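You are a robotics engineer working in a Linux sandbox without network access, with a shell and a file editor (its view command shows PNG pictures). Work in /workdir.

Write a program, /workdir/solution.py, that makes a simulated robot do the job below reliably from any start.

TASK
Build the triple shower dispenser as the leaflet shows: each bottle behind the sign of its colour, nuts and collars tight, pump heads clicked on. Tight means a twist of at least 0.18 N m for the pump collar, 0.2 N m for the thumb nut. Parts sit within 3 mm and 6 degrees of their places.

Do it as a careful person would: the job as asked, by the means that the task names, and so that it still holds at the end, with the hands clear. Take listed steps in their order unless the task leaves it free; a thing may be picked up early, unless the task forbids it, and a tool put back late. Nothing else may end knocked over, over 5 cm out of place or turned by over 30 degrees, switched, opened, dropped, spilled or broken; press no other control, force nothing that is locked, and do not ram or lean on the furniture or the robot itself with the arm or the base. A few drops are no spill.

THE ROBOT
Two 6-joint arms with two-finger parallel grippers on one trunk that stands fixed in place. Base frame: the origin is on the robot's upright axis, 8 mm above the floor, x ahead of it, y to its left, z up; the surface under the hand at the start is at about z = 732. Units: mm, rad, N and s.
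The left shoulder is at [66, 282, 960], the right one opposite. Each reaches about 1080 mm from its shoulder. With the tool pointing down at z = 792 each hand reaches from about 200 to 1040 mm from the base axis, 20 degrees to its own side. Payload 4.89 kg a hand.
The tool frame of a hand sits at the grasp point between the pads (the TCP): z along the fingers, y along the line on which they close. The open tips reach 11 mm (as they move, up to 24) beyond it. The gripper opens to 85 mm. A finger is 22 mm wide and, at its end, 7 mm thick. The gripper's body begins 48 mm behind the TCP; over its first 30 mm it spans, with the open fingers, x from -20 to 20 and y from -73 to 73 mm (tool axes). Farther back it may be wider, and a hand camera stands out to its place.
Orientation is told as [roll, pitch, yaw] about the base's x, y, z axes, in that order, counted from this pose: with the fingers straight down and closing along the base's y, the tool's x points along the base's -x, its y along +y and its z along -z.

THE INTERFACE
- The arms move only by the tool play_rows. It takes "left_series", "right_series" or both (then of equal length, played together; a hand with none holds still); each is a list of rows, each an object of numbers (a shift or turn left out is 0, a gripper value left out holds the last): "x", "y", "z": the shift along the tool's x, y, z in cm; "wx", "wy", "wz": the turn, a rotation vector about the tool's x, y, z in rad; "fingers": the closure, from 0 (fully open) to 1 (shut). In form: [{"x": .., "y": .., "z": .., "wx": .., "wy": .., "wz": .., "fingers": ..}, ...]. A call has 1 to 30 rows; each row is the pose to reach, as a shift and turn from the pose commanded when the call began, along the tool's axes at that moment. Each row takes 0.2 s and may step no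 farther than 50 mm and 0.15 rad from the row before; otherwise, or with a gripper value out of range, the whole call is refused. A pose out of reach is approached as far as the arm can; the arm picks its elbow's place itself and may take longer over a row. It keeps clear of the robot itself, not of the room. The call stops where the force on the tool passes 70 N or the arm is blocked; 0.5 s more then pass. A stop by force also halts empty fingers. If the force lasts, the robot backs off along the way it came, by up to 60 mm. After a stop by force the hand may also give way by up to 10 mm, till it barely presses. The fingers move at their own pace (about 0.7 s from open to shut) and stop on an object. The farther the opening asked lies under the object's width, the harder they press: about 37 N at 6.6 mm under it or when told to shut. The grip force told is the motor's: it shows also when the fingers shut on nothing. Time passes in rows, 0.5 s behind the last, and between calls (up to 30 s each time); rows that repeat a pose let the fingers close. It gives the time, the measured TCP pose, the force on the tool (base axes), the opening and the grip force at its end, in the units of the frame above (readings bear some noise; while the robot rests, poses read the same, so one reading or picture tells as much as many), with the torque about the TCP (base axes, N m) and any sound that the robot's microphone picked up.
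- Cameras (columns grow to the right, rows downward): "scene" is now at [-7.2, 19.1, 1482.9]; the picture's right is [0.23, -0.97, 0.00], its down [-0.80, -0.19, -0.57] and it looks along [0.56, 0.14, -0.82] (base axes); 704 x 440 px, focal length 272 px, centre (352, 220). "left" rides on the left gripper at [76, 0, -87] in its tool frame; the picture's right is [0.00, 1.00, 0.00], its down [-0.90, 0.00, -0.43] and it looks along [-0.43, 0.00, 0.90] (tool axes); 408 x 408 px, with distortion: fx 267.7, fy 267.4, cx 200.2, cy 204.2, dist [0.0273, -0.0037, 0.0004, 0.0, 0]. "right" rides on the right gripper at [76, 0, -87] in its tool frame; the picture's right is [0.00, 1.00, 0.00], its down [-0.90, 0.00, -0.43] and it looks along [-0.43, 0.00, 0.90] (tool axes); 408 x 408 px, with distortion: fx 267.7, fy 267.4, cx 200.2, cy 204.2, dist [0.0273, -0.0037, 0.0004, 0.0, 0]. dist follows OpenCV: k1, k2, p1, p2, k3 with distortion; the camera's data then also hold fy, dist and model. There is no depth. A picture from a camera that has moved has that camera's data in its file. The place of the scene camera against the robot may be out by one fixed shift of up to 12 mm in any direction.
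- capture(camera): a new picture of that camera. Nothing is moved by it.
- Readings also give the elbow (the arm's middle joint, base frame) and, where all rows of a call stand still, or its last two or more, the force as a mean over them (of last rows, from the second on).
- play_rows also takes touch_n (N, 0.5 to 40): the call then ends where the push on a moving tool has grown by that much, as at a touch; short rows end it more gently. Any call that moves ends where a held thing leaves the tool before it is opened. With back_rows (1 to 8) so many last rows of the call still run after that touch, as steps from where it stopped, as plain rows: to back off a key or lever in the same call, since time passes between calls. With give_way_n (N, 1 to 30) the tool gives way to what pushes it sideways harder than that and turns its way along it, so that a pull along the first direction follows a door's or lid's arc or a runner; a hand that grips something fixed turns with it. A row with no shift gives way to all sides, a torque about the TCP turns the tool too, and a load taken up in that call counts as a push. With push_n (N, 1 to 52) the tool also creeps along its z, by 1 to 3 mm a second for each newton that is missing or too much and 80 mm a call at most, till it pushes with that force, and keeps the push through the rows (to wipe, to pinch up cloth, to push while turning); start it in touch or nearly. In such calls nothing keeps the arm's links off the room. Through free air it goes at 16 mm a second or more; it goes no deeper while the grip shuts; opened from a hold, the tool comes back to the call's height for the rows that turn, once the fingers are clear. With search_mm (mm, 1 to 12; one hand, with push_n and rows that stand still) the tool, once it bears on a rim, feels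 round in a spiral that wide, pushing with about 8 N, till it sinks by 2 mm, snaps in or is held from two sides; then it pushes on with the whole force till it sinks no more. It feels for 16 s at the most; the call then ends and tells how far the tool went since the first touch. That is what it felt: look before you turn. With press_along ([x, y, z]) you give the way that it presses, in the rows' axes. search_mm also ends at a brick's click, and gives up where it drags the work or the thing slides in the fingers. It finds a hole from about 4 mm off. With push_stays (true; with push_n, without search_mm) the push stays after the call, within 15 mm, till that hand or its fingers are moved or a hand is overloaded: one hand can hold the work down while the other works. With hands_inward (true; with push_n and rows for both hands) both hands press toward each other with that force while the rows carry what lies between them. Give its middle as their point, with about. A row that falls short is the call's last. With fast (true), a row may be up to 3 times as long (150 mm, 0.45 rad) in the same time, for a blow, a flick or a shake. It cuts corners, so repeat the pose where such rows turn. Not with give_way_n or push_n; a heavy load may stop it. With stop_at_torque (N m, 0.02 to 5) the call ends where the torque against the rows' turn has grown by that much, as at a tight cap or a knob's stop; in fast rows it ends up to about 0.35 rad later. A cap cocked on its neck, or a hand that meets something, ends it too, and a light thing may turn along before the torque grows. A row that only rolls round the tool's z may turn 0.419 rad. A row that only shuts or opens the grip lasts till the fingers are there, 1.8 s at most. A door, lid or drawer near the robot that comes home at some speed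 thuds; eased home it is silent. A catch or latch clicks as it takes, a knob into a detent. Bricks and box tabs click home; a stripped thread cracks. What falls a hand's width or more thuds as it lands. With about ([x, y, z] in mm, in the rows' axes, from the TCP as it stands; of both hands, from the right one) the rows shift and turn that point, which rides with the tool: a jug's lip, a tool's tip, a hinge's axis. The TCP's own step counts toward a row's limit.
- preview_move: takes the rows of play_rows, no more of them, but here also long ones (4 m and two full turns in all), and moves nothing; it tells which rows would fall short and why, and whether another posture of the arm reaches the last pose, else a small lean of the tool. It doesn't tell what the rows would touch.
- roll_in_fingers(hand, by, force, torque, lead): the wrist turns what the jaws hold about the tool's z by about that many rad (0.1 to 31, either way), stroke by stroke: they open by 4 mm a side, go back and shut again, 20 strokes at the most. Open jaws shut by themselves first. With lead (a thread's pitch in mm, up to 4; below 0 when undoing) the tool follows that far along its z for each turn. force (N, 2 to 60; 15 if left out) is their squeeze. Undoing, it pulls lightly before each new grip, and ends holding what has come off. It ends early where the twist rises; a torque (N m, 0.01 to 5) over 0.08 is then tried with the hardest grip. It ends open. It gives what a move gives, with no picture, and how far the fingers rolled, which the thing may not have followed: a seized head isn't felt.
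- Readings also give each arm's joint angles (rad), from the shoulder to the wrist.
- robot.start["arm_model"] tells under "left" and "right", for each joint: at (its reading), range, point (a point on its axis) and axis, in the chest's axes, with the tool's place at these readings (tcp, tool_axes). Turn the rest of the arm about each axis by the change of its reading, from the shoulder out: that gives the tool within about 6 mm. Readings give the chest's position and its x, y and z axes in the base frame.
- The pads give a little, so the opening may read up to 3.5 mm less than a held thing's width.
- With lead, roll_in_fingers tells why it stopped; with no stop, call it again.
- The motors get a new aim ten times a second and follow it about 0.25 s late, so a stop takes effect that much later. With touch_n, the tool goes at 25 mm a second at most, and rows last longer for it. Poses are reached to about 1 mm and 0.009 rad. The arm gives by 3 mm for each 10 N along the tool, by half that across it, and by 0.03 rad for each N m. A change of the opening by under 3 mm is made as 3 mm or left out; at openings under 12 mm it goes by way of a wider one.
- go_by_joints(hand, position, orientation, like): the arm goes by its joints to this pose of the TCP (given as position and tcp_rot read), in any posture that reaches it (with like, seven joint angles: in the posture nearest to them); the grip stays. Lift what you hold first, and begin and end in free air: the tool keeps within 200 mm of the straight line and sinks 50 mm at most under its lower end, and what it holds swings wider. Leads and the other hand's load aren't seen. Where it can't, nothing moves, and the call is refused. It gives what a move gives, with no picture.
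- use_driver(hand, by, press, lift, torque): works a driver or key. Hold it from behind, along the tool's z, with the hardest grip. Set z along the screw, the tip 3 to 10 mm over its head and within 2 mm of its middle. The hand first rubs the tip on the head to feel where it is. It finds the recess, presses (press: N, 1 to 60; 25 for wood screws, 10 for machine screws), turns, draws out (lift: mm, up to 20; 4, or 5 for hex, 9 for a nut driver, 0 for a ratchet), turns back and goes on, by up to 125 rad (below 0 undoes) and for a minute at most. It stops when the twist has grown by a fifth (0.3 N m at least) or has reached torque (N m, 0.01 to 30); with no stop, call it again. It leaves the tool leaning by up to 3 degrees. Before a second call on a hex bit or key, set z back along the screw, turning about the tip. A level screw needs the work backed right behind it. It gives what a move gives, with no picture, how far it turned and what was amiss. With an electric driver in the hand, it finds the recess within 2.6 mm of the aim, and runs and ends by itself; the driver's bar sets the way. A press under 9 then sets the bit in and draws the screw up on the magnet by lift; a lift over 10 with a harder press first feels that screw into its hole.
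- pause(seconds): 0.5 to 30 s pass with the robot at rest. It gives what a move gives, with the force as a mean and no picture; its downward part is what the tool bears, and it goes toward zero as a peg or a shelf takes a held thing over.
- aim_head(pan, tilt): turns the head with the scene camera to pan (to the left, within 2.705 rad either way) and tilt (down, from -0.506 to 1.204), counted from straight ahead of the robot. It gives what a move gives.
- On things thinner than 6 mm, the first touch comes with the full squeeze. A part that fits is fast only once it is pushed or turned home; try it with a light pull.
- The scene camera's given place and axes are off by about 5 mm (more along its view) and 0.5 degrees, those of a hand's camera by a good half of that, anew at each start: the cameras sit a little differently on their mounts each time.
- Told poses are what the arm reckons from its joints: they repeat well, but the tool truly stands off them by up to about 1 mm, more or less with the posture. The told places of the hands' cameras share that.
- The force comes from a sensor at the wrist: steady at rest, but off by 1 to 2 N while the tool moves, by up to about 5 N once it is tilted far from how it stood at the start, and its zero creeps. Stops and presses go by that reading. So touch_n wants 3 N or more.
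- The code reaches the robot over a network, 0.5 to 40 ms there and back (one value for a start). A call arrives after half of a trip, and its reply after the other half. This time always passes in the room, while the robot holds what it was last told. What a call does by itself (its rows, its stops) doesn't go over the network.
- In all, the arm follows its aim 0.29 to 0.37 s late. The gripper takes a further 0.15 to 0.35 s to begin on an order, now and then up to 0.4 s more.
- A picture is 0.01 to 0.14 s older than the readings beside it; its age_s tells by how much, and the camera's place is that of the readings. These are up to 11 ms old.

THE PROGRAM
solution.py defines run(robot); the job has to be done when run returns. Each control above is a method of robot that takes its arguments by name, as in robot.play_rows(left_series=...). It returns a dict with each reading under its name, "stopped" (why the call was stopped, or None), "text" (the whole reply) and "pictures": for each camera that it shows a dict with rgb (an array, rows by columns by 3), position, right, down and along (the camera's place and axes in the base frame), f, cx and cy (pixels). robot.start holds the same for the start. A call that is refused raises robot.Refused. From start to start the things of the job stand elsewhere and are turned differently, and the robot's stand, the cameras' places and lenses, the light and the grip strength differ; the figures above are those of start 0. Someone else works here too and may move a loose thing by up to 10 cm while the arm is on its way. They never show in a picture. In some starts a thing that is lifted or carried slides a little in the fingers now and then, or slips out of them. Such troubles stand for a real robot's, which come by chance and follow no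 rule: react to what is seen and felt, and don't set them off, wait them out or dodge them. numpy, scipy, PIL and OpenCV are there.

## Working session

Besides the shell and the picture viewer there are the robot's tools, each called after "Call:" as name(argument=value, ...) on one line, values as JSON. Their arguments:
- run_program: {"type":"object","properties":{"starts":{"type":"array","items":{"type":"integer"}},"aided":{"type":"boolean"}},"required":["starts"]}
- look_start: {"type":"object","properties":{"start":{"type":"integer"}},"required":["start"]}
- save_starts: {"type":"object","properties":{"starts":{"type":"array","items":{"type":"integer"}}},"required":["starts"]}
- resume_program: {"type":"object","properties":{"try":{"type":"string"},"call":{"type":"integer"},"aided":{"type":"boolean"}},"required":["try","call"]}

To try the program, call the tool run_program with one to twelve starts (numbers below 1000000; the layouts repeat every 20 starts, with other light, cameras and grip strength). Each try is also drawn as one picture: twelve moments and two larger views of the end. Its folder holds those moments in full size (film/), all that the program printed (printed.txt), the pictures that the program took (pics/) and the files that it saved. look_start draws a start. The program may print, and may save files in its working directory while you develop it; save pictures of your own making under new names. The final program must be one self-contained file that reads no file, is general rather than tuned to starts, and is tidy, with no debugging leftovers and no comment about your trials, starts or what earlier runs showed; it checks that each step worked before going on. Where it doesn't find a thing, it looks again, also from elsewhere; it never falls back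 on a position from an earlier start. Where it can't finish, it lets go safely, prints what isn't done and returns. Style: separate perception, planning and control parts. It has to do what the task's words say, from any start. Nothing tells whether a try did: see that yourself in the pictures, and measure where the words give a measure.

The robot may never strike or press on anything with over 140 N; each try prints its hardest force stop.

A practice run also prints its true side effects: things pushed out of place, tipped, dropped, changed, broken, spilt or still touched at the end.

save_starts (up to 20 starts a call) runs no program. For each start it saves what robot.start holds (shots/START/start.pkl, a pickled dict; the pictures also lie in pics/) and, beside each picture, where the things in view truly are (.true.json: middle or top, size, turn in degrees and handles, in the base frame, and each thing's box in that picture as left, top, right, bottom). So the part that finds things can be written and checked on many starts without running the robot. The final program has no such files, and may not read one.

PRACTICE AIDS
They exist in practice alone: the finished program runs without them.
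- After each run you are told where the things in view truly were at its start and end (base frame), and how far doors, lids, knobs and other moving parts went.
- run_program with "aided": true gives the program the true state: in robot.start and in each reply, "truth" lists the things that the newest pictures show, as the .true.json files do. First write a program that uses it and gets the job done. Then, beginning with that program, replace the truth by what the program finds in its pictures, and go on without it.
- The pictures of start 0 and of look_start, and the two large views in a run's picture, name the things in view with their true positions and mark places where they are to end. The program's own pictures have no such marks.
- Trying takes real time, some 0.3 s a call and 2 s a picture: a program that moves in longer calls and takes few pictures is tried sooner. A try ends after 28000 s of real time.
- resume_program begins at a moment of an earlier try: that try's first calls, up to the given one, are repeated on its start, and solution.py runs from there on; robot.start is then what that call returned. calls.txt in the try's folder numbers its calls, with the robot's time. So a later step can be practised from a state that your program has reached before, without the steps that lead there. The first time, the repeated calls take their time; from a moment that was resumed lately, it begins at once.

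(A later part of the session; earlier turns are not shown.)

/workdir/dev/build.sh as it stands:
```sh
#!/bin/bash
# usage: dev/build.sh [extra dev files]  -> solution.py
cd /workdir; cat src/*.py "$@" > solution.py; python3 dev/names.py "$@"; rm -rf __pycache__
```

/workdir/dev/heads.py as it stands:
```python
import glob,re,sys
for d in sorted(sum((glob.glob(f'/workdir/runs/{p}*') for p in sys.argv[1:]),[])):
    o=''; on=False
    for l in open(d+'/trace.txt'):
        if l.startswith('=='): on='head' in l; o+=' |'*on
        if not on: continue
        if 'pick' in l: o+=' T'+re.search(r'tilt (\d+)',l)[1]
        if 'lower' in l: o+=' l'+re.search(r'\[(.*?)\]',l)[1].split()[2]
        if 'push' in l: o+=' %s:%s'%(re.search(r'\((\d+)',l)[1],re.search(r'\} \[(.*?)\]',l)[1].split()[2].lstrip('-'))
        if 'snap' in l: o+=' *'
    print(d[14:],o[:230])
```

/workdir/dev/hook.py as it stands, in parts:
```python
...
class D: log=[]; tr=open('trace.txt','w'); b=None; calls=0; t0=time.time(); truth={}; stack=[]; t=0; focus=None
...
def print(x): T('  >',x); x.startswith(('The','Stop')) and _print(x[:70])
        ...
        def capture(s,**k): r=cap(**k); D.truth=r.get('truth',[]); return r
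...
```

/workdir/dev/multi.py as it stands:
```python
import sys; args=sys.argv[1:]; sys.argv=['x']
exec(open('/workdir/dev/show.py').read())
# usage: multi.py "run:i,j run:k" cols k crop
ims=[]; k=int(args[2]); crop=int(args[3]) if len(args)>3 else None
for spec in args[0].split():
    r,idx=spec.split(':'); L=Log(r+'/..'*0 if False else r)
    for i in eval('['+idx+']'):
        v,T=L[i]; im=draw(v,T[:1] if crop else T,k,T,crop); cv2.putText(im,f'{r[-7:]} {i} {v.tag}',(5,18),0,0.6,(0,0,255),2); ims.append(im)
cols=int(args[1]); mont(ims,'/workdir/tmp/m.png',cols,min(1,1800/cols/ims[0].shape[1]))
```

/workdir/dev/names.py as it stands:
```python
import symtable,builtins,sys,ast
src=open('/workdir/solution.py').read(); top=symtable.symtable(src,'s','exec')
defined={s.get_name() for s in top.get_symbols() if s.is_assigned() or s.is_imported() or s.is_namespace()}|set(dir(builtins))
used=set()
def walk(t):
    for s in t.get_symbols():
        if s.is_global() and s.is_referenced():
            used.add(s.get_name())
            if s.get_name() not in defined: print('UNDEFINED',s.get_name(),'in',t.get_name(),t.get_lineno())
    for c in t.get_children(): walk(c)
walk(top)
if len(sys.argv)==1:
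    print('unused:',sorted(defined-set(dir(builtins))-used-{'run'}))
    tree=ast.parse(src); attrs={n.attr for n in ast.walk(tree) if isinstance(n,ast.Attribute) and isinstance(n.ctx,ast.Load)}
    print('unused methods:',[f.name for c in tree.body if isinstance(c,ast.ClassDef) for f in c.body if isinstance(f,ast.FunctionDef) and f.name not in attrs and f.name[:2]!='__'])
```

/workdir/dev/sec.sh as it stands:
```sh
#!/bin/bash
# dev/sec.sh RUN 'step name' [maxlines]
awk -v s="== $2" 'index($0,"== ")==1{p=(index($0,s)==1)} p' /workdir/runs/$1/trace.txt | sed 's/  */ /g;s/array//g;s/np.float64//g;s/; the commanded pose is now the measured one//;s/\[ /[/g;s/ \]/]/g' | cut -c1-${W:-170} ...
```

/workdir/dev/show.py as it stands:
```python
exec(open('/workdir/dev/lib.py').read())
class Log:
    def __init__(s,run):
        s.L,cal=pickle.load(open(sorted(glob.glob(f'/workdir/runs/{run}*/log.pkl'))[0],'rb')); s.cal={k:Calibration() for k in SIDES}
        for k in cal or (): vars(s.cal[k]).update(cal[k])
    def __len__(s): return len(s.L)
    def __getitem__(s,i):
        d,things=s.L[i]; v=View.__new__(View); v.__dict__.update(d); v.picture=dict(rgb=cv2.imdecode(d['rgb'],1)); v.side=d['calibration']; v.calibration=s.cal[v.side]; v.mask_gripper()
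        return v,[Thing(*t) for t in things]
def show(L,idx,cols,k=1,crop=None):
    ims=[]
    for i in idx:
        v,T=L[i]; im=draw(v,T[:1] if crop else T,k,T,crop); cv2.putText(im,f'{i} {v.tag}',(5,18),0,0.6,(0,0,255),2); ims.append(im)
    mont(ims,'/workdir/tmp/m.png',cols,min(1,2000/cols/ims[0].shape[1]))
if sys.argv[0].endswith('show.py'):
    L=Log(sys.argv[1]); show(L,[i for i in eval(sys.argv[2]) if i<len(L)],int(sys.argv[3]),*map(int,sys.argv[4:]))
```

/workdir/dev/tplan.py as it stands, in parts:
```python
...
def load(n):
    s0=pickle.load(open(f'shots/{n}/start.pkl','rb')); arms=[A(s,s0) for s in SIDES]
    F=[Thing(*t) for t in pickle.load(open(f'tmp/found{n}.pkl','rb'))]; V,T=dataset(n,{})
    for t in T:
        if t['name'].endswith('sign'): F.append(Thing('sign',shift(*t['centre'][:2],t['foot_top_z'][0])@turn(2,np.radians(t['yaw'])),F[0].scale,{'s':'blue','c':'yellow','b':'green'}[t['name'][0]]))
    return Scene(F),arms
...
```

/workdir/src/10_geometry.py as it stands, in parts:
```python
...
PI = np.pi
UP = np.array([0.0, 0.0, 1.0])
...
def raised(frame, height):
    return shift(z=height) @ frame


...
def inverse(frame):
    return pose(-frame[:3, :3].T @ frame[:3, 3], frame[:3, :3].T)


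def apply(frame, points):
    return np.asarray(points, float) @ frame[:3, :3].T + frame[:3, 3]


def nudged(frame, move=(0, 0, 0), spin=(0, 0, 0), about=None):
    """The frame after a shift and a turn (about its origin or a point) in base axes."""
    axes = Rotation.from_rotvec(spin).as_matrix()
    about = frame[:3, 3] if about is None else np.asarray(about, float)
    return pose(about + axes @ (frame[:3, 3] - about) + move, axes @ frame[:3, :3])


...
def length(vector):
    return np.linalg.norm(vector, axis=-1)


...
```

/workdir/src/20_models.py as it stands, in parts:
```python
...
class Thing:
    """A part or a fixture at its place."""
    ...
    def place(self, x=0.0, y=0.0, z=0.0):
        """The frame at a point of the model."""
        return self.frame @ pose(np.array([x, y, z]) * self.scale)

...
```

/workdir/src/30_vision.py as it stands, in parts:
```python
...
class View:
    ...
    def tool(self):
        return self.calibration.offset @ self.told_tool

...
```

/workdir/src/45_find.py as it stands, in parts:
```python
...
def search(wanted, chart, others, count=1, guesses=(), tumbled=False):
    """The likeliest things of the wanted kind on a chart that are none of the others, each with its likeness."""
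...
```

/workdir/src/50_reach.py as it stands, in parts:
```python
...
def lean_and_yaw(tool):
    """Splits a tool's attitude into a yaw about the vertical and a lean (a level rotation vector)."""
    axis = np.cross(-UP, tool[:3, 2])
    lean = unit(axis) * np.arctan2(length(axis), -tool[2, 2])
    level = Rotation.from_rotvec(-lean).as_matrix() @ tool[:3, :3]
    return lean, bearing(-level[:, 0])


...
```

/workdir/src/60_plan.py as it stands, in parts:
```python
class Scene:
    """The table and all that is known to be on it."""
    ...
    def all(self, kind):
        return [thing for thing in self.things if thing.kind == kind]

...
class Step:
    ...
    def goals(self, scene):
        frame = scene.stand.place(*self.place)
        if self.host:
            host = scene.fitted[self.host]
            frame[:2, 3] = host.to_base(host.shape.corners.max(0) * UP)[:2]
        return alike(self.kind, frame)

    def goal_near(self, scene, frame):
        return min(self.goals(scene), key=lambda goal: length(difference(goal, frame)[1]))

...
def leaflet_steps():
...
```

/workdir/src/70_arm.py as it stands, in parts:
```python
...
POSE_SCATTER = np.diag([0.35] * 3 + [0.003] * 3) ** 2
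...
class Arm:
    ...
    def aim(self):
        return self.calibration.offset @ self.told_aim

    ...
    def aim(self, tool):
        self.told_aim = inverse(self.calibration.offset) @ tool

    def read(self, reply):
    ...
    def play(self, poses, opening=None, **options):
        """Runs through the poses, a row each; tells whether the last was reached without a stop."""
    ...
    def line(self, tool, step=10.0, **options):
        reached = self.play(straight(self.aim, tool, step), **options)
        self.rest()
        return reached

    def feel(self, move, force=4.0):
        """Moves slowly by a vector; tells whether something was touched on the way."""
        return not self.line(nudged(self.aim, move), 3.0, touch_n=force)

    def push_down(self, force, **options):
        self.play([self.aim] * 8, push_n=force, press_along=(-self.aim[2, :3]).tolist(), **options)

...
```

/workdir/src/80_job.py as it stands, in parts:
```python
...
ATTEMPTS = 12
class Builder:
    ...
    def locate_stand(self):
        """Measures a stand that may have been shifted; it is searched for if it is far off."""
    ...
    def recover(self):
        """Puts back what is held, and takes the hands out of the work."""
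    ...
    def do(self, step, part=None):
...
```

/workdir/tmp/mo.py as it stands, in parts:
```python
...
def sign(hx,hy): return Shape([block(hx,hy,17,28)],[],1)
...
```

```bash
cd /workdir; W=130 dev/sec.sh 030_start129 'left head' 16; grep '==.*head' runs/030_start132/trace.txt; for r in 028_start106 030_start12[1239] 030_start13?; do for d in runs/$r; do awk -v d=$d '/^==/{s=$2" "$3} /SLID/{print substr(d,15),s,$0}' $d/trace.txt; done; done | sed 's/  */ /g'; W=130 dev/sec.sh 030_start145 'middle head' 50 | grep -v 'stand 0\|~'
```

```text
== left head view 134 call 699 t 1520 real 1741
 pick right at [699.3 -268. 8.1] up 0 cost 1.0 tilt 0 lift 30 
 sight [-0.1 0. 1.3] [0. 0. -0.2] like 0.91 0.91
 held 22.5/22.1 t1540.2
 hold 0.92 [-0.5 -0.2 -0.] [-0.1 0.5 0.3] 
 hold 0.90 [-0.4 -0.1 -0.1] [-0.3 0.4 0.4] 
 stand 0.72 [-0.3 -0.6 0.] [0. 0. 0.]
 lower True [0.2 0.3 9.] [0.2 0.2 -0.1] [-0.1 -1.8 -0.3]
 push (12,) {} [0.2 0. -3.1] [-0. -0.2 -0.1] [-0.9 -2.7 11.8]
 push (20,) {} [-0.1 0.1 -0.1] [0. -0.3 0.] [-1.7 -3.7 20.6]
 push (28,) {} [0.4 0.1 -0.1] [0.1 0. 0.] [-3.5 -4.4 27.7]
 push (38,) {} [-0.2 0.2 -0.9] [0. -0.3 0.] [-4.1 -4.4 37.6]
 ~ t1566.5 | heard snap open 22.5 [746.2 20.6 921.] [-5.9 -6.4 50.6]
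 push (50,) {} [0.4 0.1 -5.7] [0.2 -0.4 -0.1] [-5.9 -6.4 50.6]
 stand 0.74 [-0.1 -0. 0.] [0. 0. 0.]
 verify 0.82 [0.3 0.8 0.] [0. 0. -0.4]
== left head view 123 call 661 t 1639 real 1903
== middle head view 129 call 699 t 1697 real 1978
== right head view 135 call 737 t 1754 real 2051
121 tray view hold 0.90 [2.1 0.2 1.5] [-0. -0.1 0. ] SLID 
121 tray view hold 0.95 [ 2.4 0.3 -0.3] [-0. -3.5 0.1] SLID 
121 blue sign hold 0.88 [-1.1 -0. -0.4] [ 0. -0.4 0.3] SLID 
121 yellow sign hold 0.89 [-2.2 0. 0.1] [ 0. 1.4 -0.1] SLID 
121 green sign hold 0.89 [-1.2 0. 0.2] [-0. -0.4 0.2] SLID 
121 bar view hold 0.81 [0.2 0.4 1.5] [-0.2 0.1 0.4] SLID 
121 middle insert hold 0.69 [-5.2 -0.7 5.4] [-0.2 3.9 0. ] SLID 
122 yellow sign hold 0.85 [-1.2 -0.3 0.4] [-0.3 -1. 0.5] SLID 
122 yellow bottle hold 0.96 [ 0.4 -0.1 -0.6] [ 0. -0.1 5.5] SLID 
122 right head hold 0.77 [ 0.1 -0.2 -0.1] [ 0.5 -0.5 4.3] SLID 
123 green bottle hold 0.30 [ 5. 0.2 -2.8] [0.3 0.1 2.8] SLID 
129 left insert hold 0.62 [-1.5 1.2 0.7] [ 0.7 2.2 -0. ] SLID 
130 yellow sign hold 0.78 [-1.9 0.2 0.9] [ 0.3 0.9 -0.9] SLID 
130 left insert hold 0.60 [ 1. -1.2 -1.5] [-0.9 1.8 -0. ] SLID 
131 blue sign hold 0.88 [-1.8 -0.1 -0.3] [-0.2 1.6 -0.4] SLID 
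131 yellow sign hold 0.79 [-1.6 -0. -0.2] [-0. 1.8 -1.2] SLID 
131 middle insert hold 0.62 [-2.2 -0.8 1.8] [-0.4 2.6 0. ] SLID 
== middle head view 195 call 1092 t 2502 real 3107
 search head [('0.83', ([416.2, -333.8, 13.6]), 25)]
 pick right at [416.2 -333.8 13.6] up 26 cost 0.0 tilt 30 lift 30 
 sight [-0. -0.4 -0.8] [-0. 0. -0.3] like 0.90 0.87
 held 25.6/25.3 t2541.7
 hold 0.92 [0.2 -0.5 -1.3] [-0.1 -0.6 0.1] 
 hold 0.78 [14.2 -0.4 -12.] [-0.1 -15.3 0.2] SLID 
 lower False [0. 0.2 29.4] [-0.3 -0.1 0.2] [1.3 -0.9 -0.6]
 push (8,) {'search_mm': 3} [1.4 0.4 -0.2] [0.1 0.1 0.1] [-1.9 -0.9 4.1]
 hold 0.78 [-3.3 0.1 -0.3] [0.1 5. 0.] SLID 
 lower False [-0.2 -0.5 27.1] [-0.1 -0. -0.] [-0.4 -2.1 -4.7]
 push (8,) {'search_mm': 3} [1.3 2.2 -7.5] [-0.2 0.2 -1.] [-2.3 -4.4 5.7]
 hold 0.68 [-0.4 -0.3 1.3] [-0.1 -12.3 0.2] SLID 
 lower False [0.4 1. 16.2] [0.2 0. 0.1] [-0.7 -2.5 -7.3]
 push (8,) {'search_mm': 3} [-1. 1.5 -3.2] [-0.2 -0.1 -0.1] [1.5 -2.8 2.2]
 !! the head does not go in in insert [view 204 call 1144]
 > middle head: the head does not go in
 hold 0.82 [-4.4 0.5 8.] [0.2 -3.2 -0.4] SLID 
 lower True [0.1 0.4 0.5] [-0.3 -0.1 -0.2] [0.9 -0.4 0.3]
 search head [('0.85', ([416.1, -333.9, 12.8]), 25)]
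 pick right at [416.1 -333.9 12.8] up 26 cost 0.0 tilt 15 lift 30 
 sight [-0.1 0.6 1.1] [0. -0. 0.1] like 0.80 0.81
 held 25.6/25.3 t2702.1
 hold 0.85 [-1.4 -0.8 1.8] [-0.2 1.4 -0.1] 
 hold 0.85 [-1.4 -0.4 2.] [-0.1 1.4 0.] 
 lower True [0.1 0.2 9.7] [0.2 -0.2 0.1] [-0.3 -1.6 -3.2]
 push (12,) {} [0.4 0.4 -4.5] [-0.4 0. -0.1] [-1.1 -1.6 11.6]
 push (20,) {} [0.1 0.1 -4.4] [-0. -0.1 0.] [-1.7 -2.7 19.4]
 verify 0.70 [0.1 0.1 0.] [0. 0. -0.2]
```

```bash
cd /workdir && cat > dev/views.py <<'EOF'
# views.py RUN 'step' [tag] -> indices of that step's views
import sys,pickle,glob,re
d=glob.glob(f'/workdir/runs/{sys.argv[1]}*')[0]; L=pickle.load(open(d+'/log.pkl','rb'))[0]
S=[(l,int(re.search(r'view (\d+)',l)[1])) for l in open(d+'/trace.txt') if l.startswith('==') and ' view ' in l]+[('',len(L))]
k=[i for i,(l,_) in enumerate(S) if l.startswith('== '+sys.argv[2])][0]
print(sys.argv[1]+':'+','.join(str(i) for i in range(S[k][1],S[k+1][1]) if len(sys.argv)<4 or L[i][0]['tag']==sys.argv[3]))
EOF
python3 dev/multi.py "030_start145:200,201,202,203 $(python3 dev/views.py 030_start121 'middle insert' insert) $(python3 dev/views.py 030_start129 'left insert' insert) $(python3 dev/views.py 030_start131 'blue sign' insert)" 5 2 110
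```

```text
(no output)
```

View /workdir/tmp/m.png

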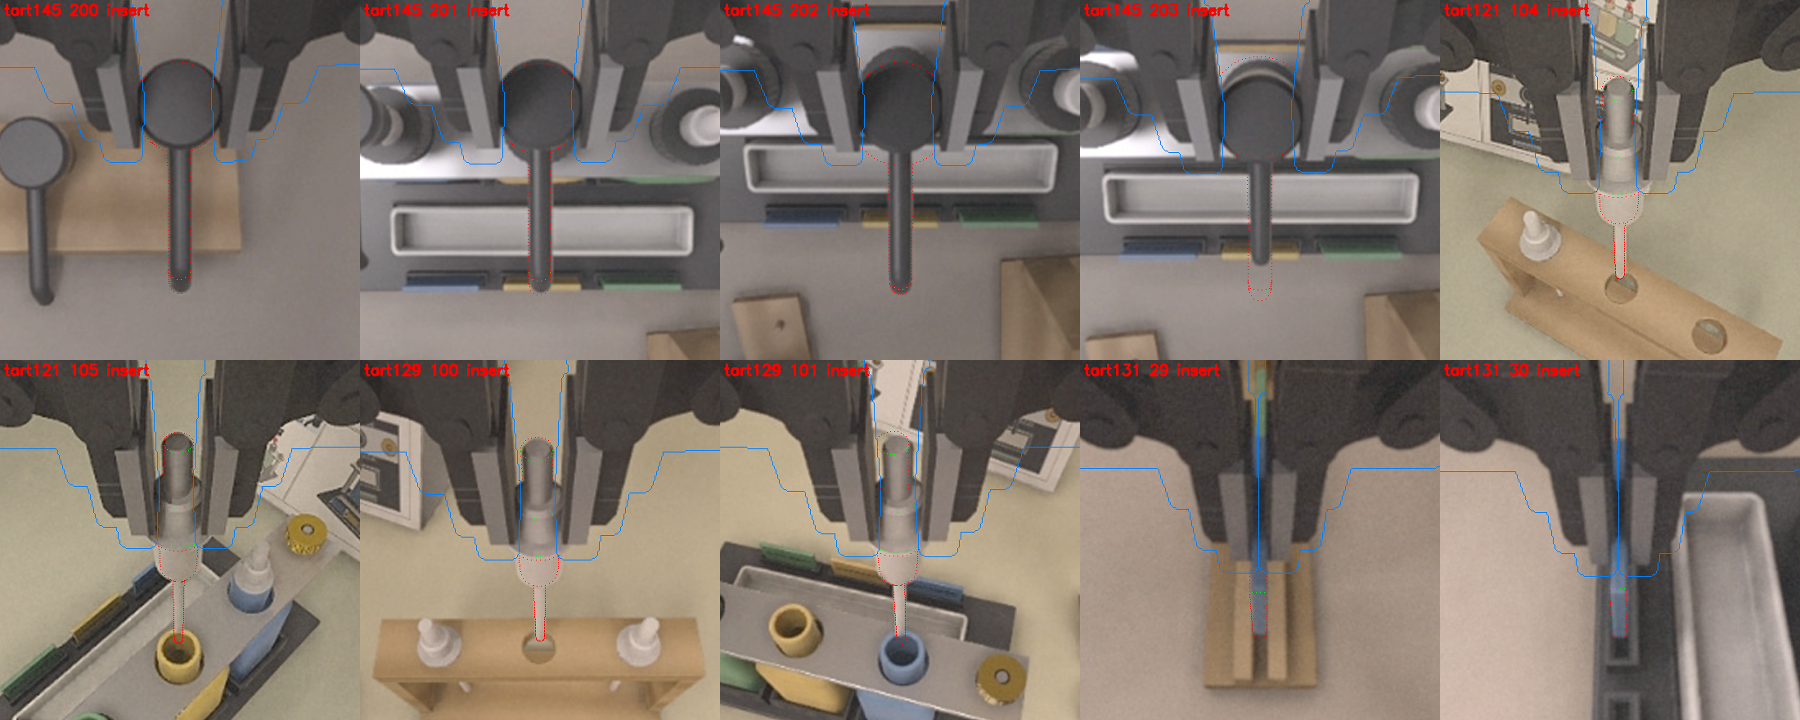

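```bash
cd /workdir && cat > dev/slides.py <<'EOF'
import sys; args=sys.argv[1:]; sys.argv=['x']
exec(open('/workdir/dev/show.py').read())
np.set_printoptions(precision=1); n=0
for d in sorted(sum((glob.glob(f'/workdir/runs/{p}*/log.pkl') for p in args),[])):
    L=pickle.load(open(d,'rb'))[0]
    for i in range(1,len(L)):
        (a,Ta),(b,Tb)=L[i-1],L[i]
        if a['tag']==b['tag']=='insert' and L[i-2][0]['tag']!='insert' and a['truth']:
            R=[]
            for v,T in (a,Ta),(b,Tb):
                t=Thing(*T[0]); c=[u for u in v['truth'] if t.kind in u['name'] and length(u['centre']-t.pivot)<25]
                if c: u=c[0]; R.append((apply(inverse(v['told_tool']),np.array(u['centre'],float)),u['yaw']-np.degrees(lean_and_yaw(v['told_tool'])[1]),u.get('tilt',0)))
            if len(R)==2:
                n+=1; m=R[1][0]-R[0][0]; y=(R[1][1]-R[0][1]+180)%360-180
                if length(m)>1.6 or abs(y)>2 or abs(R[1][2]-R[0][2])>1.5: print(d[14:26],i,t.kind,m,'yaw %.0f'%y,'tilt',R[0][2],R[1][2],'open %.1f %.1f'%(a['opening'],b['opening']))
print(n,u)
EOF
python3 dev/slides.py 01[6-9] 02[0-6]
```

```text
Traceback (most recent call last):
  File "/workdir/dev/slides.py", line 8, in <module>
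    if a['tag']==b['tag']=='insert' and L[i-2][0]['tag']!='insert' and a['truth']:
                                                                       ~^^^^^^^^^
KeyError: 'truth'
```

```bash
cd /workdir && sed -i "s/and a\['truth'\]:/and a.get('truth'):/" dev/slides.py && python3 dev/slides.py 01[6-9] 02[0-6] | tail -40
```

```text
Traceback (most recent call last):
  File "/workdir/dev/slides.py", line 7, in <module>
    (a,Ta),(b,Tb)=L[i-1],L[i]
    ^^^^^^
ValueError: too many values to unpack (expected 2)
```

```bash
cd /workdir && ls runs | tr '\n' ' '; python3 dev/slides.py 019 021 022 026 | tail -40
```

```text
002_start0 003_start0 005_start0 006_start0 007_start0 008_start0 008_start1 008_start2 008_start3 008_start4 008_start5 008_start6 008_start7 008_start8 008_start9 009_start10 009_start11 009_start12 009_start13 009_start14 009_start15 009_start16 009_start17 009_start18 009_start19 010_start0 011_start0 012_start0 013_start0 014_start0 015_start0 016_start0 016_start1 016_start3 017_start0 018_start0 019_start0 019_start1 019_start4 019_start5 019_start6 019_start7 020_start10 020_start13 020_start14 020_start15 020_start16 020_start2 020_start8 020_start9 021_start2 022_start1 022_start2 023_start1 024_start1 025_start1 026_start13 026_start8 027_start10 027_start14 027_start15 027_start5 027_start6 027_start9 028_start105 028_start106 030_start120 030_start121 030_start122 030_start123 030_start129 030_start130 030_start131 030_start132 030_start145 019_start4/l 39 sign [-0.2 -0.4 -0.3] yaw 0 tilt 0 5 open 3.6 3.6
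019_start5/l 21 tray [ 0.3  1.8 -0.3] yaw -0 tilt 0 0 open 3.2 3.2
019_start5/l 39 sign [ 0.   1.2 -0. ] yaw 1 tilt 1 8 open 4.5 4.5
019_start5/l 49 sign [0.6 1.7 0.1] yaw -1 tilt 2 1 open 4.5 4.5
019_start5/l 58 sign [ 0.2  1.5 -0.5] yaw -0 tilt 0 0 open 4.5 4.5
019_start5/l 155 head [ 1.9 -0.2 -0.5] yaw -38 tilt 82 4 open 19.8 19.8
019_start5/l 170 head [-0.5  0.2  0.6] yaw 37 tilt 82 1 open 19.8 19.8
019_start6/l 30 sign [ 0.3  0.3 -0.5] yaw 0 tilt 3 1 open 4.0 4.0
019_start7/l 21 tray [-0.4  0.3 -0.1] yaw -1 tilt 2 0 open 2.9 2.9
019_start7/l 30 sign [-0.   0.3 -0.1] yaw -0 tilt 4 0 open 3.5 3.5
019_start7/l 48 sign [-0.9 -0.1 -0.1] yaw 0 tilt 3 1 open 3.5 3.5
021_start2/l 115 insert [ 0.5  0.3 -0.8] yaw -17 tilt 0 1 open 14.5 14.5
021_start2/l 133 collar [0.6 0.6 0.3] yaw -5 tilt 0 0 open 29.9 29.6
021_start2/l 177 head [-2.  -0.5  0.7] yaw -1 tilt 0 1 open 22.8 22.8
021_start2/l 193 head [-1.7 -0.8 22.4] yaw 2 tilt 1 2 open 22.8 22.8
021_start2/l 203 head [-2.1 -0.2 21.5] yaw 1 tilt 0 5 open 22.8 22.8
022_start1/l 27 bottle [-0.4  0.1  5.8] yaw 0 tilt 0 0 open 23.2 23.2
026_start13/ 30 tray [-1.2 -0.1 -0.2] yaw 0 tilt 5 0 open 3.3 3.3
026_start13/ 208 bottle [ 0.8 -0.7 -0.7] yaw 17 tilt 90 0 open 25.1 25.1
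026_start13/ 290 insert [ 0.4 -0.1  0.1] yaw -22 tilt 83 2 open 15.8 15.8
026_start13/ 344 insert [-0.4  0.7  0.2] yaw -0 tilt 0 2 open 15.5 15.5
026_start13/ 523 head [ 0.7 -0.8  0.1] yaw -37 tilt 82 3 open 20.1 20.1
026_start8/l 198 head [-1.2 -1.3 -0.6] yaw 0 tilt 0 0 open 22.5 22.5
026_start8/l 204 head [1.8 1.6 0.1] yaw -0 tilt 0 0 open 22.5 22.5
122 {'name': 'pump head', 'centre': [764.0, 127.0, 915.0], 'size': [23.0, 62.0, 22.0], 'yaw': 98.0, 'tilt': 0, 'foot_top_z': [904.0, 926.0]}
```

```bash
cd /workdir && cat > dev/state.py <<'EOF'

# ---- restore a logged scene (dev)
def load_state(robot,steps,run,view,first):
    L,cal=pickle.load(open(f'/workdir/runs/{run}/log.pkl','rb')); b=Builder(robot); b.scene=sc=Scene([Thing(*t) for t in L[view][1]])
    sc.area=Scene([Thing(*t) for t in [e for e in L if e[1]][0][1]]).area
    for s in steps[:[str(s) for s in steps].index(first)]: sc.fitted[s]=min(sc.all(s.kind),key=lambda t:length(t.position-s.goals(sc)[0][:3,3]))
    for a in b.arms: vars(a.calibration).update(cal[a.side]); a.doubt=POSE_SCATTER
    D.b=b; return b
def judge(r): pass
EOF
cat > dev/x_head.py <<'EOF'

def report(arm,seat,tag):
    t=min([t for t in arm.robot.capture(camera=arm.side)['truth'] if 'head' in t['name']]+[dict(centre=[0,0,0],tilt=-1,yaw=0,foot_top_z=[0,0])],key=lambda t:length(t['centre']-seat[:3,3]))
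    T('@',tag,'z %.1f'%((arm.tool@arm.hold)[2,3]-seat[2,3]),'F',arm.force,'tq',100*np.array(arm.reply[arm.side+'_torque']),'true',t['tilt'],t['yaw'],'%.0f'%(t['foot_top_z'][0]-seat[2,3]),'CLICK'*arm.clicked)
def wiggle(arm,force,tilt,way,about):
    arm.play([nudged(arm.aim,way*r*np.array([np.cos(a),np.sin(a),0]),tilt*r*np.array([np.cos(a),np.sin(a),0]),about) for a,r in zip(np.arange(20)*PI/6,[.5]+[1]*13+[.5]+[0]*5)],push_n=force,press_along=(-arm.aim[2,:3]).tolist())
def press(self, arm, step, part):
    move,spin,mode=MODES[int(np.sign(step.place[0]))+1]; T('@ MODE',move,spin,mode)
    seat = step.goal_near(self.scene, part.frame); top=seat[:3,3]+10*UP; arm.load=None; report(arm,seat,'land')
    arm.line(nudged(arm.aim,move,spin,top)); report(arm,seat,'off')
    for force in (12, 20, 28, 38):
        if not arm.clicked:
            arm.push_down(force,**({'give_way_n':2} if mode=='give' else {})); report(arm,seat,force)
    for f,tilt,way in ((30,.03,0),(30,0,1.5),(38,.03,0),(38,0,1.5),(38,.06,0)):
        if not arm.clicked: wiggle(arm,f,tilt,way,top); report(arm,seat,(f,tilt,way))
    if spin[2]:
        arm.line(raised(arm.aim,1)); report(arm,seat,'up')
        arm.line(nudged(arm.aim,(0,0,0),(0,0,-spin[2]),top)); report(arm,seat,'back')
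    part.frame = seat
Builder.press=press; ATTEMPTS=1
MODES=[((2,0,0),(0,0,0),''),((0,0,0),(0.08,0,0),''),((0,0,0),(0,0,-.18),'')]
def _run(robot):
    steps=leaflet_steps(); b=load_state(robot,steps,'030_start132',123,'left head'); b.locate_stand()
    for s in steps[-3:]:
        try: b.do(s)
        except Trouble: b.scene.fitted[s]=D.focus; b.recover()
EOF
dev/build.sh dev/hook.py dev/state.py dev/x_head.py
```

```text
(no output)
```

Call:
resume_program(try="030_start132", call=659, aided=true)

```text
start 132: the program ran to its end; ended at 1836 s after 153 calls; force stops 0; side effects: none; picture: runs/031_start132/film.png
truly, at the start (base frame, mm): dispenser stand middle [555.0, 169.0, 808.0], turned -89.0 degrees; drip tray middle [454.0, 650.0, 752.0], turned -167.0 degrees; square bottle middle [574.0, 476.0, 804.0], turned -90.0 degrees; shampoo sign middle [457.0, 405.0, 763.0], turned -85.0 degrees; pump insert middle [634.0, -81.0, 822.0], turned -74.0 degrees; square bottle middle [577.0, 572.0, 804.0], turned -89.0 degrees; conditioner sign middle [444.0, 548.0, 763.0], turned -85.0 degrees; pump insert middle [649.0, -137.0, 822.0], turned -74.0 degrees; square bottle middle [552.0, 393.0, 804.0], turned -83.0 degrees; body wash sign middle [451.0, 477.0, 763.0], turned -85.0 degrees; pump insert middle [665.0, -193.0, 822.0], turned -74.0 degrees; locking bar middle [364.0, 172.0, 759.0], turned -106.0 degrees; pump collar middle [544.0, -34.0, 751.0], turned 90.0 degrees; pump head middle [422.0, -55.0, 765.0], turned -87.0 degrees; pump collar middle [516.0, -108.0, 751.0], turned 113.0 degrees; pump head middle [422.0, -103.0, 765.0], turned -170.0 degrees
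truly, at the end (base frame, mm): dispenser stand middle [555.0, 169.0, 808.0], turned -89.0 degrees; drip tray middle [527.0, 169.0, 763.0], turned 91.0 degrees; square bottle middle [590.0, 240.0, 815.0], turned -89.0 degrees; shampoo sign middle [488.0, 238.0, 767.0], turned -89.0 degrees; pump insert middle [593.0, 99.0, 842.0], turned -59.0 degrees; square bottle middle [591.0, 170.0, 815.0], turned -89.0 degrees; conditioner sign middle [489.0, 168.0, 767.0], turned -89.0 degrees; pump insert middle [591.0, 169.0, 842.0], turned -59.0 degrees; square bottle middle [592.0, 99.0, 815.0], turned -89.0 degrees; body wash sign middle [490.0, 98.0, 767.0], turned -89.0 degrees; locking bar middle [591.0, 169.0, 853.0], turned -89.0 degrees; pump collar middle [592.0, 99.0, 874.0], turned -31.0 degrees; pump head middle [571.0, 99.0, 913.0], turned -90.0 degrees; pump collar middle [590.0, 240.0, 874.0], turned -4.0 degrees; pump head middle [569.0, 169.0, 913.0], turned -89.0 degrees; pump collar middle [591.0, 170.0, 874.0], turned -52.0 degrees
```

```bash
cd /workdir; grep -E '^@|verify|!!|Error' runs/031*/trace.txt | sed 's/  */ /g'
```

```text
@ MODE (2, 0, 0) (0, 0, 0) 
@ land z 8.1 F [0.3 0.4 0.4] tq [-7. 4. 3.] true 0 -87.0 -149 
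@ off z 8.2 F [-0.1 0.3 0.5] tq [-6. 0. 3.] true 0 -87.0 -149 
@ 12 z 6.3 F [-2.1 0.9 12.3] tq [-8. 5. 1.] true 0 -87.0 -149 
@ 20 z 5.5 F [-3. 0.9 18.8] tq [-6. 9. -1.] true 0 -87.0 -149 
@ 28 z 4.5 F [-4.5 2.6 27.8] tq [-5. 15. 2.] true 0 -87.0 -149 
@ 38 z -0.1 F [-5.9 1.8 38.3] tq [-3. 18. -1.] true 0 -87.0 -149 CLICK
 verify 0.79 [ 1. -0. -0.2] [0. 0. 0.6]
@ MODE (0, 0, 0) (0.08, 0, 0) 
@ land z 7.7 F [0. 0.1 1. ] tq [-3. 0. 4.] true 0 -89.0 8 
@ off z 8.1 F [0.1 0.5 1.3] tq [-10. 4. 3.] true 4 -89.0 7 
@ 12 z 6.4 F [-0.6 0.2 11.7] tq [-7. 11. 4.] true 4 -89.0 5 
@ 20 z 4.5 F [-2.6 0.5 20.7] tq [-4. 8. 3.] true 4 -89.0 3 
@ 28 z 3.4 F [-4.3 1.1 27.1] tq [-3. 9. 4.] true 4 -89.0 2 
@ 38 z -0.6 F [-5.5 2.2 37.8] tq [-1. 21. 4.] true 4 -89.0 -1 CLICK
 verify 0.78 [ 0.8 -1.1 0. ] [ 0. 0. -0.2]
@ MODE (0, 0, 0) (0, 0, -0.18) 
@ land z 8.9 F [-0.1 0.5 1.2] tq [-5. 0. 2.] true 1 -90.0 8 
@ off z 9.0 F [-0.2 0.2 3.5] tq [ 0. -3. 1.] true 1 -100.0 8 
@ 12 z 6.9 F [-0.3 0. 11.8] tq [0. 0. 3.] true 1 -100.0 6 
@ 20 z 4.7 F [-1.5 0.1 20.8] tq [0. 6. 2.] true 1 -100.0 4 
@ 28 z 4.3 F [-2.4 0.3 27.5] tq [1. 1. 2.] true 1 -100.0 3 
@ 38 z -0.2 F [-3.9 2. 38.1] tq [ 7. 19. 3.] true 0 -100.0 -1 CLICK
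@ up z -0.2 F [-2.6 2.7 35.9] tq [ 6. 17. 6.] true 0 -100.0 -1 CLICK
@ back z -0.3 F [-3.7 1.6 36.3] tq [4. 7. 0.] true 0 -90.0 -1 CLICK
 verify 0.84 [ 1.6 -0.9 -0.5] [ 0. 0. -0.8]
```

```bash
cd /workdir && python3 - <<'EOF'
s=open('dev/x_head.py').read()
s=s.replace("MODES=[((2,0,0),(0,0,0),''),((0,0,0),(0.08,0,0),''),((0,0,0),(0,0,-.18),'')]","MODES=[((0,4,0),(0,0,0),''),((0,0,0),(0.16,0,0),''),((0,0,0),(0,-.2,0),'')]")
s=s.replace("    for f,tilt,way in","""    if not arm.clicked:
        arm.push_down(5); report(arm,seat,'relax'); arm.line(nudged(arm.aim,-np.array(move),-np.array(spin),top)); report(arm,seat,'straight'); arm.push_down(38); report(arm,seat,38)
    for f,tilt,way in""")
s=s.replace("(12, 20, 28, 38)","(12, 28, 38)")
open('dev/x_head.py','w').write(s)
EOF
dev/build.sh dev/hook.py dev/state.py dev/x_head.py
```

```text
(no output)
```

Call:
resume_program(try="030_start132", call=659, aided=true)

```text
start 132: the program ran to its end; ended at 1839 s after 155 calls; force stops 0; side effects: none; picture: runs/032_start132/film.png
truly, at the start (base frame, mm): dispenser stand middle [555.0, 169.0, 808.0], turned -89.0 degrees; drip tray middle [454.0, 650.0, 752.0], turned -167.0 degrees; square bottle middle [574.0, 476.0, 804.0], turned -90.0 degrees; shampoo sign middle [457.0, 405.0, 763.0], turned -85.0 degrees; pump insert middle [634.0, -81.0, 822.0], turned -74.0 degrees; square bottle middle [577.0, 572.0, 804.0], turned -89.0 degrees; conditioner sign middle [444.0, 548.0, 763.0], turned -85.0 degrees; pump insert middle [649.0, -137.0, 822.0], turned -74.0 degrees; square bottle middle [552.0, 393.0, 804.0], turned -83.0 degrees; body wash sign middle [451.0, 477.0, 763.0], turned -85.0 degrees; pump insert middle [665.0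, -193.0, 822.0], turned -74.0 degrees; locking bar middle [364.0, 172.0, 759.0], turned -106.0 degrees; pump collar middle [544.0, -34.0, 751.0], turned 90.0 degrees; pump head middle [422.0, -55.0, 765.0], turned -87.0 degrees; pump collar middle [516.0, -108.0, 751.0], turned 113.0 degrees; pump head middle [422.0, -103.0, 765.0], turned -170.0 degrees
truly, at the end (base frame, mm): dispenser stand middle [555.0, 169.0, 808.0], turned -89.0 degrees; drip tray middle [527.0, 169.0, 763.0], turned 91.0 degrees; square bottle middle [590.0, 240.0, 815.0], turned -88.0 degrees; shampoo sign middle [488.0, 238.0, 767.0], turned -89.0 degrees; pump insert middle [593.0, 100.0, 842.0], turned -60.0 degrees; square bottle middle [591.0, 169.0, 815.0], turned -89.0 degrees; conditioner sign middle [489.0, 168.0, 767.0], turned -89.0 degrees; pump insert middle [591.0, 169.0, 842.0], turned -59.0 degrees; square bottle middle [592.0, 99.0, 815.0], turned -90.0 degrees; body wash sign middle [490.0, 98.0, 767.0], turned -89.0 degrees; locking bar middle [591.0, 169.0, 853.0], turned -89.0 degrees; pump collar middle [592.0, 99.0, 874.0], turned -31.0 degrees; pump head middle [571.0, 99.0, 913.0], turned -89.0 degrees; pump collar middle [590.0, 240.0, 874.0], turned -3.0 degrees; pump head middle [569.0, 168.0, 913.0], turned -89.0 degrees; pump collar middle [591.0, 169.0, 874.0], turned -52.0 degrees
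```

```bash
cd /workdir; grep -E '^@|verify|!!|Error' runs/032*/trace.txt | sed 's/  */ /g'; python3 dev/multi.py "030_start145:143,144,145,146,147,149,150,193,194" 5 4 50
```

```text
@ MODE (0, 4, 0) (0, 0, 0) 
@ land z 8.8 F [0.2 0.7 0.5] tq [-9. 5. 2.] true 0 -87.0 -149 
@ off z 8.9 F [0.1 0. 1.9] tq [-4. 5. 2.] true 0 -87.0 -149 
@ 12 z 7.7 F [ 0.3 -1.5 12.2] tq [-11. 1. 2.] true 0 -87.0 -149 
@ 28 z 4.7 F [-2.7 -3.7 27.9] tq [-24. 13. 4.] true 0 -87.0 -149 
@ 38 z 0.3 F [-4.5 -5.2 39.4] tq [-18. 22. 0.] true 0 -87.0 -149 CLICK
 verify 0.79 [0.9 0.1 0. ] [0. 0. 0.1]
@ MODE (0, 0, 0) (0.16, 0, 0) 
@ land z 8.1 F [0. 0.1 0.7] tq [-5. 2. 2.] true 0 -89.0 8 
@ off z 8.6 F [-0.2 0.9 3.6] tq [-13. 5. 1.] true 9 -89.0 6 
@ 12 z 6.8 F [-1.4 1.2 12.8] tq [-8. 10. 3.] true 9 -89.0 4 
@ 28 z 5.8 F [-2.4 1.5 28. ] tq [-2. 14. 3.] true 9 -89.0 3 
@ 38 z 5.0 F [-3.9 2.6 37.1] tq [-3. 20. 8.] true 9 -89.0 2 
@ relax z 5.1 F [1.2 0.5 6. ] tq [-21. 0. 5.] true 9 -89.0 3 
@ straight z 5.0 F [0.1 0.6 5.7] tq [1. 0. 3.] true 1 -89.0 5 
@ 38 z -0.7 F [-3.6 1.9 36.6] tq [ 1. 13. 6.] true 0 -89.0 -1 CLICK
 verify 0.79 [ 0.8 -0.4 0. ] [0. 0. 0.4]
@ MODE (0, 0, 0) (0, -0.2, 0) 
@ land z 8.2 F [0.1 0.3 1.3] tq [0. 1. 0.] true 0 -89.0 8 
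@ off z 9.1 F [-0.1 -0.3 0.8] tq [2. 2. 3.] true 12 -89.0 -2 
@ 12 z 7.8 F [-1.2 0. 10.9] tq [4. 2. 4.] true 12 -89.0 -4 
@ 28 z 6.7 F [-2.8 0.9 27. ] tq [4. 2. 5.] true 13 -89.0 -6 
@ 38 z 6.6 F [-3.1 2.8 37.1] tq [ 7. -2. 5.] true 13 -89.0 -6 
@ relax z 6.7 F [ 0.4 -0.8 5.1] tq [-1. 1. 3.] true 12 -89.0 -5 
@ straight z 6.9 F [ 0.7 -0.3 5.3] tq [-8. -4. 4.] true 0 -89.0 6 
@ 38 z -0.4 F [-2.9 2.8 38.1] tq [5. 8. 0.] true 0 -89.0 -1 CLICK
 verify 0.84 [ 1.3 -0.5 -0.5] [0. 0. 0.1]
```

View /workdir/tmp/m.png

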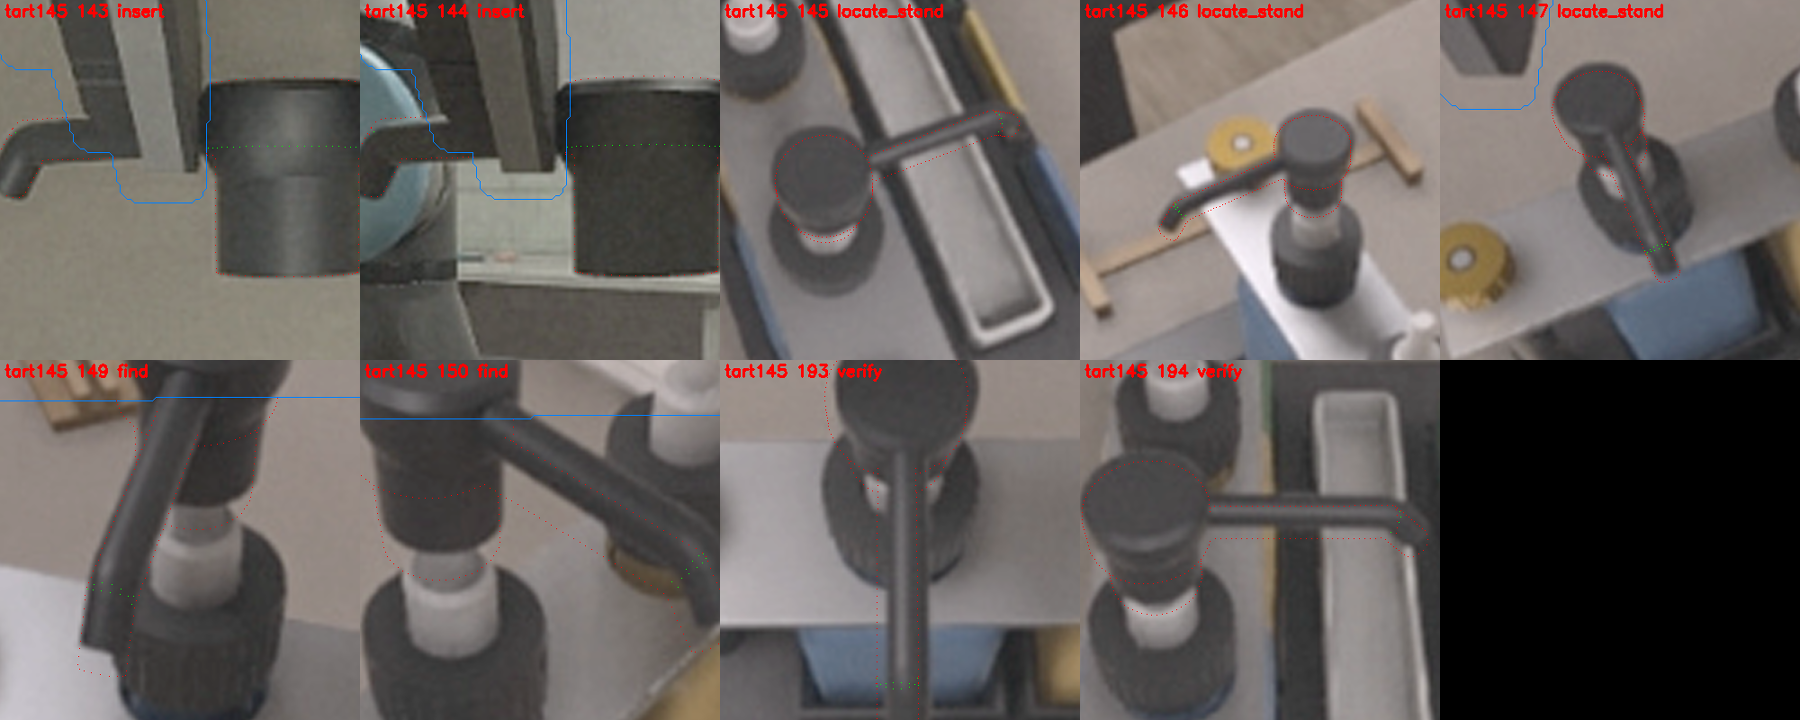

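```bash
cd /workdir && python3 - <<'EOF'
s=open('dev/x_head.py').read()
s=s.replace("MODES=[((0,4,0),(0,0,0),''),((0,0,0),(0.16,0,0),''),((0,0,0),(0,-.2,0),'')]","MODES=[((0,2,0),(0,0,0),''),((3,0,0),(0,0,0),''),((-2.7,-2.7,0),(0,0,0),'')]")
s=s.replace("arm.line(nudged(arm.aim,move,spin,top)); report(arm,seat,'off')","arm.line(raised(arm.aim,8)); arm.line(nudged(arm.aim,move,spin,top)); arm.feel(-UP*14); report(arm,seat,'off')")
open('dev/x_head.py','w').write(s)
EOF
dev/build.sh dev/hook.py dev/state.py dev/x_head.py
```

```text
(no output)
```

Call:
resume_program(try="030_start132", call=659, aided=true)

```text
start 132: the program ran to its end; ended at 1889 s after 183 calls; force stops 0; side effects: none; picture: runs/033_start132/film.png
truly, at the start (base frame, mm): dispenser stand middle [555.0, 169.0, 808.0], turned -89.0 degrees; drip tray middle [454.0, 650.0, 752.0], turned -167.0 degrees; square bottle middle [574.0, 476.0, 804.0], turned -90.0 degrees; shampoo sign middle [457.0, 405.0, 763.0], turned -85.0 degrees; pump insert middle [634.0, -81.0, 822.0], turned -74.0 degrees; square bottle middle [577.0, 572.0, 804.0], turned -89.0 degrees; conditioner sign middle [444.0, 548.0, 763.0], turned -85.0 degrees; pump insert middle [649.0, -137.0, 822.0], turned -74.0 degrees; square bottle middle [552.0, 393.0, 804.0], turned -83.0 degrees; body wash sign middle [451.0, 477.0, 763.0], turned -85.0 degrees; pump insert middle [665.0, -193.0, 822.0], turned -74.0 degrees; locking bar middle [364.0, 172.0, 759.0], turned -106.0 degrees; pump collar middle [544.0, -34.0, 751.0], turned 90.0 degrees; pump head middle [422.0, -55.0, 765.0], turned -87.0 degrees; pump collar middle [516.0, -108.0, 751.0], turned 113.0 degrees; pump head middle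 [422.0, -103.0, 765.0], turned -170.0 degrees
truly, at the end (base frame, mm): dispenser stand middle [554.0, 169.0, 808.0], turned -89.0 degrees; drip tray middle [527.0, 169.0, 763.0], turned 90.0 degrees; square bottle middle [590.0, 240.0, 815.0], turned -88.0 degrees; shampoo sign middle [488.0, 238.0, 767.0], turned -89.0 degrees; pump insert middle [593.0, 101.0, 842.0], turned -59.0 degrees; square bottle middle [590.0, 170.0, 815.0], turned -89.0 degrees; conditioner sign middle [489.0, 168.0, 767.0], turned -89.0 degrees; pump insert middle [589.0, 169.0, 842.0], turned -59.0 degrees; square bottle middle [592.0, 100.0, 815.0], turned -89.0 degrees; body wash sign middle [490.0, 98.0, 767.0], turned -89.0 degrees; locking bar middle [590.0, 169.0, 853.0], turned -89.0 degrees; pump collar middle [592.0, 100.0, 874.0], turned -31.0 degrees; pump head middle [571.0, 99.0, 913.0], turned -86.0 degrees; pump collar middle [590.0, 240.0, 874.0], turned -3.0 degrees; pump head middle [526.0, 132.0, 784.0], turned 56.0 degrees; pump collar middle [590.0, 170.0, 874.0], turned -52.0 degrees
```

```bash
cd /workdir; grep -E '^@|verify|!!|Error' runs/033*/trace.txt | sed 's/  */ /g'; sed -n 770,803p runs/030_start145/calls.txt | tr '\n' ';'
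```

```text
@ MODE (0, 2, 0) (0, 0, 0) 
@ land z 8.2 F [0.1 0.4 0.3] tq [-6. 3. 1.] true 0 -87.0 -149 
@ off z 8.9 F [0.2 0.4 0.5] tq [-7. 4. 2.] true 0 -87.0 -149 
@ 12 z 7.0 F [ 0.1 -0.9 12. ] tq [-19. 1. 3.] true 0 -87.0 -149 
@ 28 z 4.5 F [-4.1 -1.7 28.3] tq [-14. 9. 3.] true 0 -87.0 -149 
@ 38 z 0.1 F [-3. -2.4 36.4] tq [-7. 13. 3.] true 0 -87.0 -149 CLICK
 verify 0.78 [ 0.9 0.5 -0.4] [0. 0. 0.8]
@ MODE (3, 0, 0) (0, 0, 0) 
@ land z 7.7 F [0.2 0.4 0.9] tq [-6. 5. 3.] true 0 -89.0 8 
@ off z 12.0 F [-0.1 0.2 1.3] tq [-2. -1. 3.] true 0 -89.0 12 
@ 12 z 11.9 F [-0.9 0.6 12.1] tq [-6. 9. 2.] true 0 -89.0 12 
@ 28 z 4.3 F [ 6.1 0.5 19.5] tq [-1. -1. 4.] true 33 -89.0 2 
@ 38 z 3.6 F [ 7. 1.3 36.7] tq [3. 3. 3.] true 34 -89.0 2 
@ relax z 4.4 F [ 7.4 -0.4 5. ] tq [ -2. -10. 1.] true 34 -89.0 2 
@ straight z 4.2 F [12.6 0.3 3.3] tq [ 1. -32. 0.] true 33 -89.0 2 
@ 38 z 2.9 F [10.3 1.4 36.4] tq [ 0. -6. -1.] true 37 -89.0 1 
@ (30, 0.03, 0) z 2.5 F [13.6 1.4 28.8] tq [ -2. -17. -1.] true 38 -89.0 1 
@ (30, 0, 1.5) z 2.4 F [12.4 2.3 28.5] tq [ 1. -17. -3.] true 38 -89.0 1 
@ (38, 0.03, 0) z -5.0 F [ 9.2 1. 35.4] tq [ 0. -15. 2.] true 41 -89.0 1 
@ (38, 0, 1.5) z -13.1 F [ 8.7 0.9 35.9] tq [ 1. -8. 2.] true 43 -89.0 0 
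@ (38, 0.06, 0) z -29.8 F [10.6 0.5 38.4] tq [-14. -6. 5.] true 57 -91.0 -3 
 verify 0.33 [-2.8 -1. 9.9] [0. 0. 1.1]
 !! the head does not sit right in verify [view 15 call 106]
 !! the middle head could not be put in place in do [view 15 call 106]
@ MODE (-2.7, -2.7, 0) (0, 0, 0) 
@ land z 7.5 F [0.3 0.6 1.5] tq [-7. 2. 3.] true 0 -89.0 8 
@ off z 12.1 F [0. 0.3 1.2] tq [-1. -1. 2.] true 0 -89.0 12 
@ 12 z 11.9 F [-1.7 0.7 11.6] tq [3. 0. 2.] true 0 -89.0 12 
@ 28 z 11.8 F [-3. 0.2 28.5] tq [16. 10. 5.] true 1 -89.0 12 
@ 38 z 10.7 F [-4.6 -0.3 37.6] tq [12. 2. 2.] true 5 -88.0 8 
@ relax z 10.6 F [-0.3 -0.7 5.6] tq [ 0. -2. 2.] true 5 -88.0 8 
@ straight z 11.2 F [-1.4 -1.2 6.3] tq [-6. -5. 0.] true 5 -88.0 9 
@ 38 z 7.4 F [-8.6 -6.7 36.3] tq [ 3. 13. 6.] true 15 -85.0 -1 
@ (30, 0.03, 0) z -0.8 F [-0.9 -0.7 29.2] tq [-7. 6. 5.] true 6 -86.0 1 
@ (30, 0, 1.5) z -1.3 F [-1.2 -0.3 29.2] tq [-13. 9. 3.] true 6 -86.0 1 
@ (38, 0.03, 0) z -6.5 F [ 0.1 3.5 37.2] tq [0. 0. 1.] true 2 -86.0 -1 CLICK
 verify 0.82 [1.5 0.2 0. ] [0. 0. 3.2]
770 1800.5 s pause;771 1800.5 s capture;772 1806.8 s play_rows;773 1807.8 s pause;774 1807.8 s capture;775 1809.2 s play_rows;776 1810.2 s pause;777 1811.9 s play_rows;778 1813.0 s pause;779 1815.2 s play_rows;780 1817.5 s play_rows;781 1819.8 s play_rows;782 1822.0 s play_rows;783 1824.3 s play_rows;784 1825.9 s play_rows;785 1827.0 s pause;786 1828.6 s play_rows;787 1829.7 s pause;788 1831.1 s play_rows;789 1832.2 s pause;790 1836.5 s play_rows;791 1837.5 s pause;792 1839.4 s play_rows;793 1840.4 s pause;794 1841.7 s play_rows;795 1842.7 s pause;796 1844.4 s play_rows;797 1845.4 s pause;798 1847.7 s play_rows;799 1850.0 s play_rows;800 1852.2 s play_rows;801 1854.5 s play_rows;802 1856.7 s play_rows;803 1859.2 s play_rows;
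```

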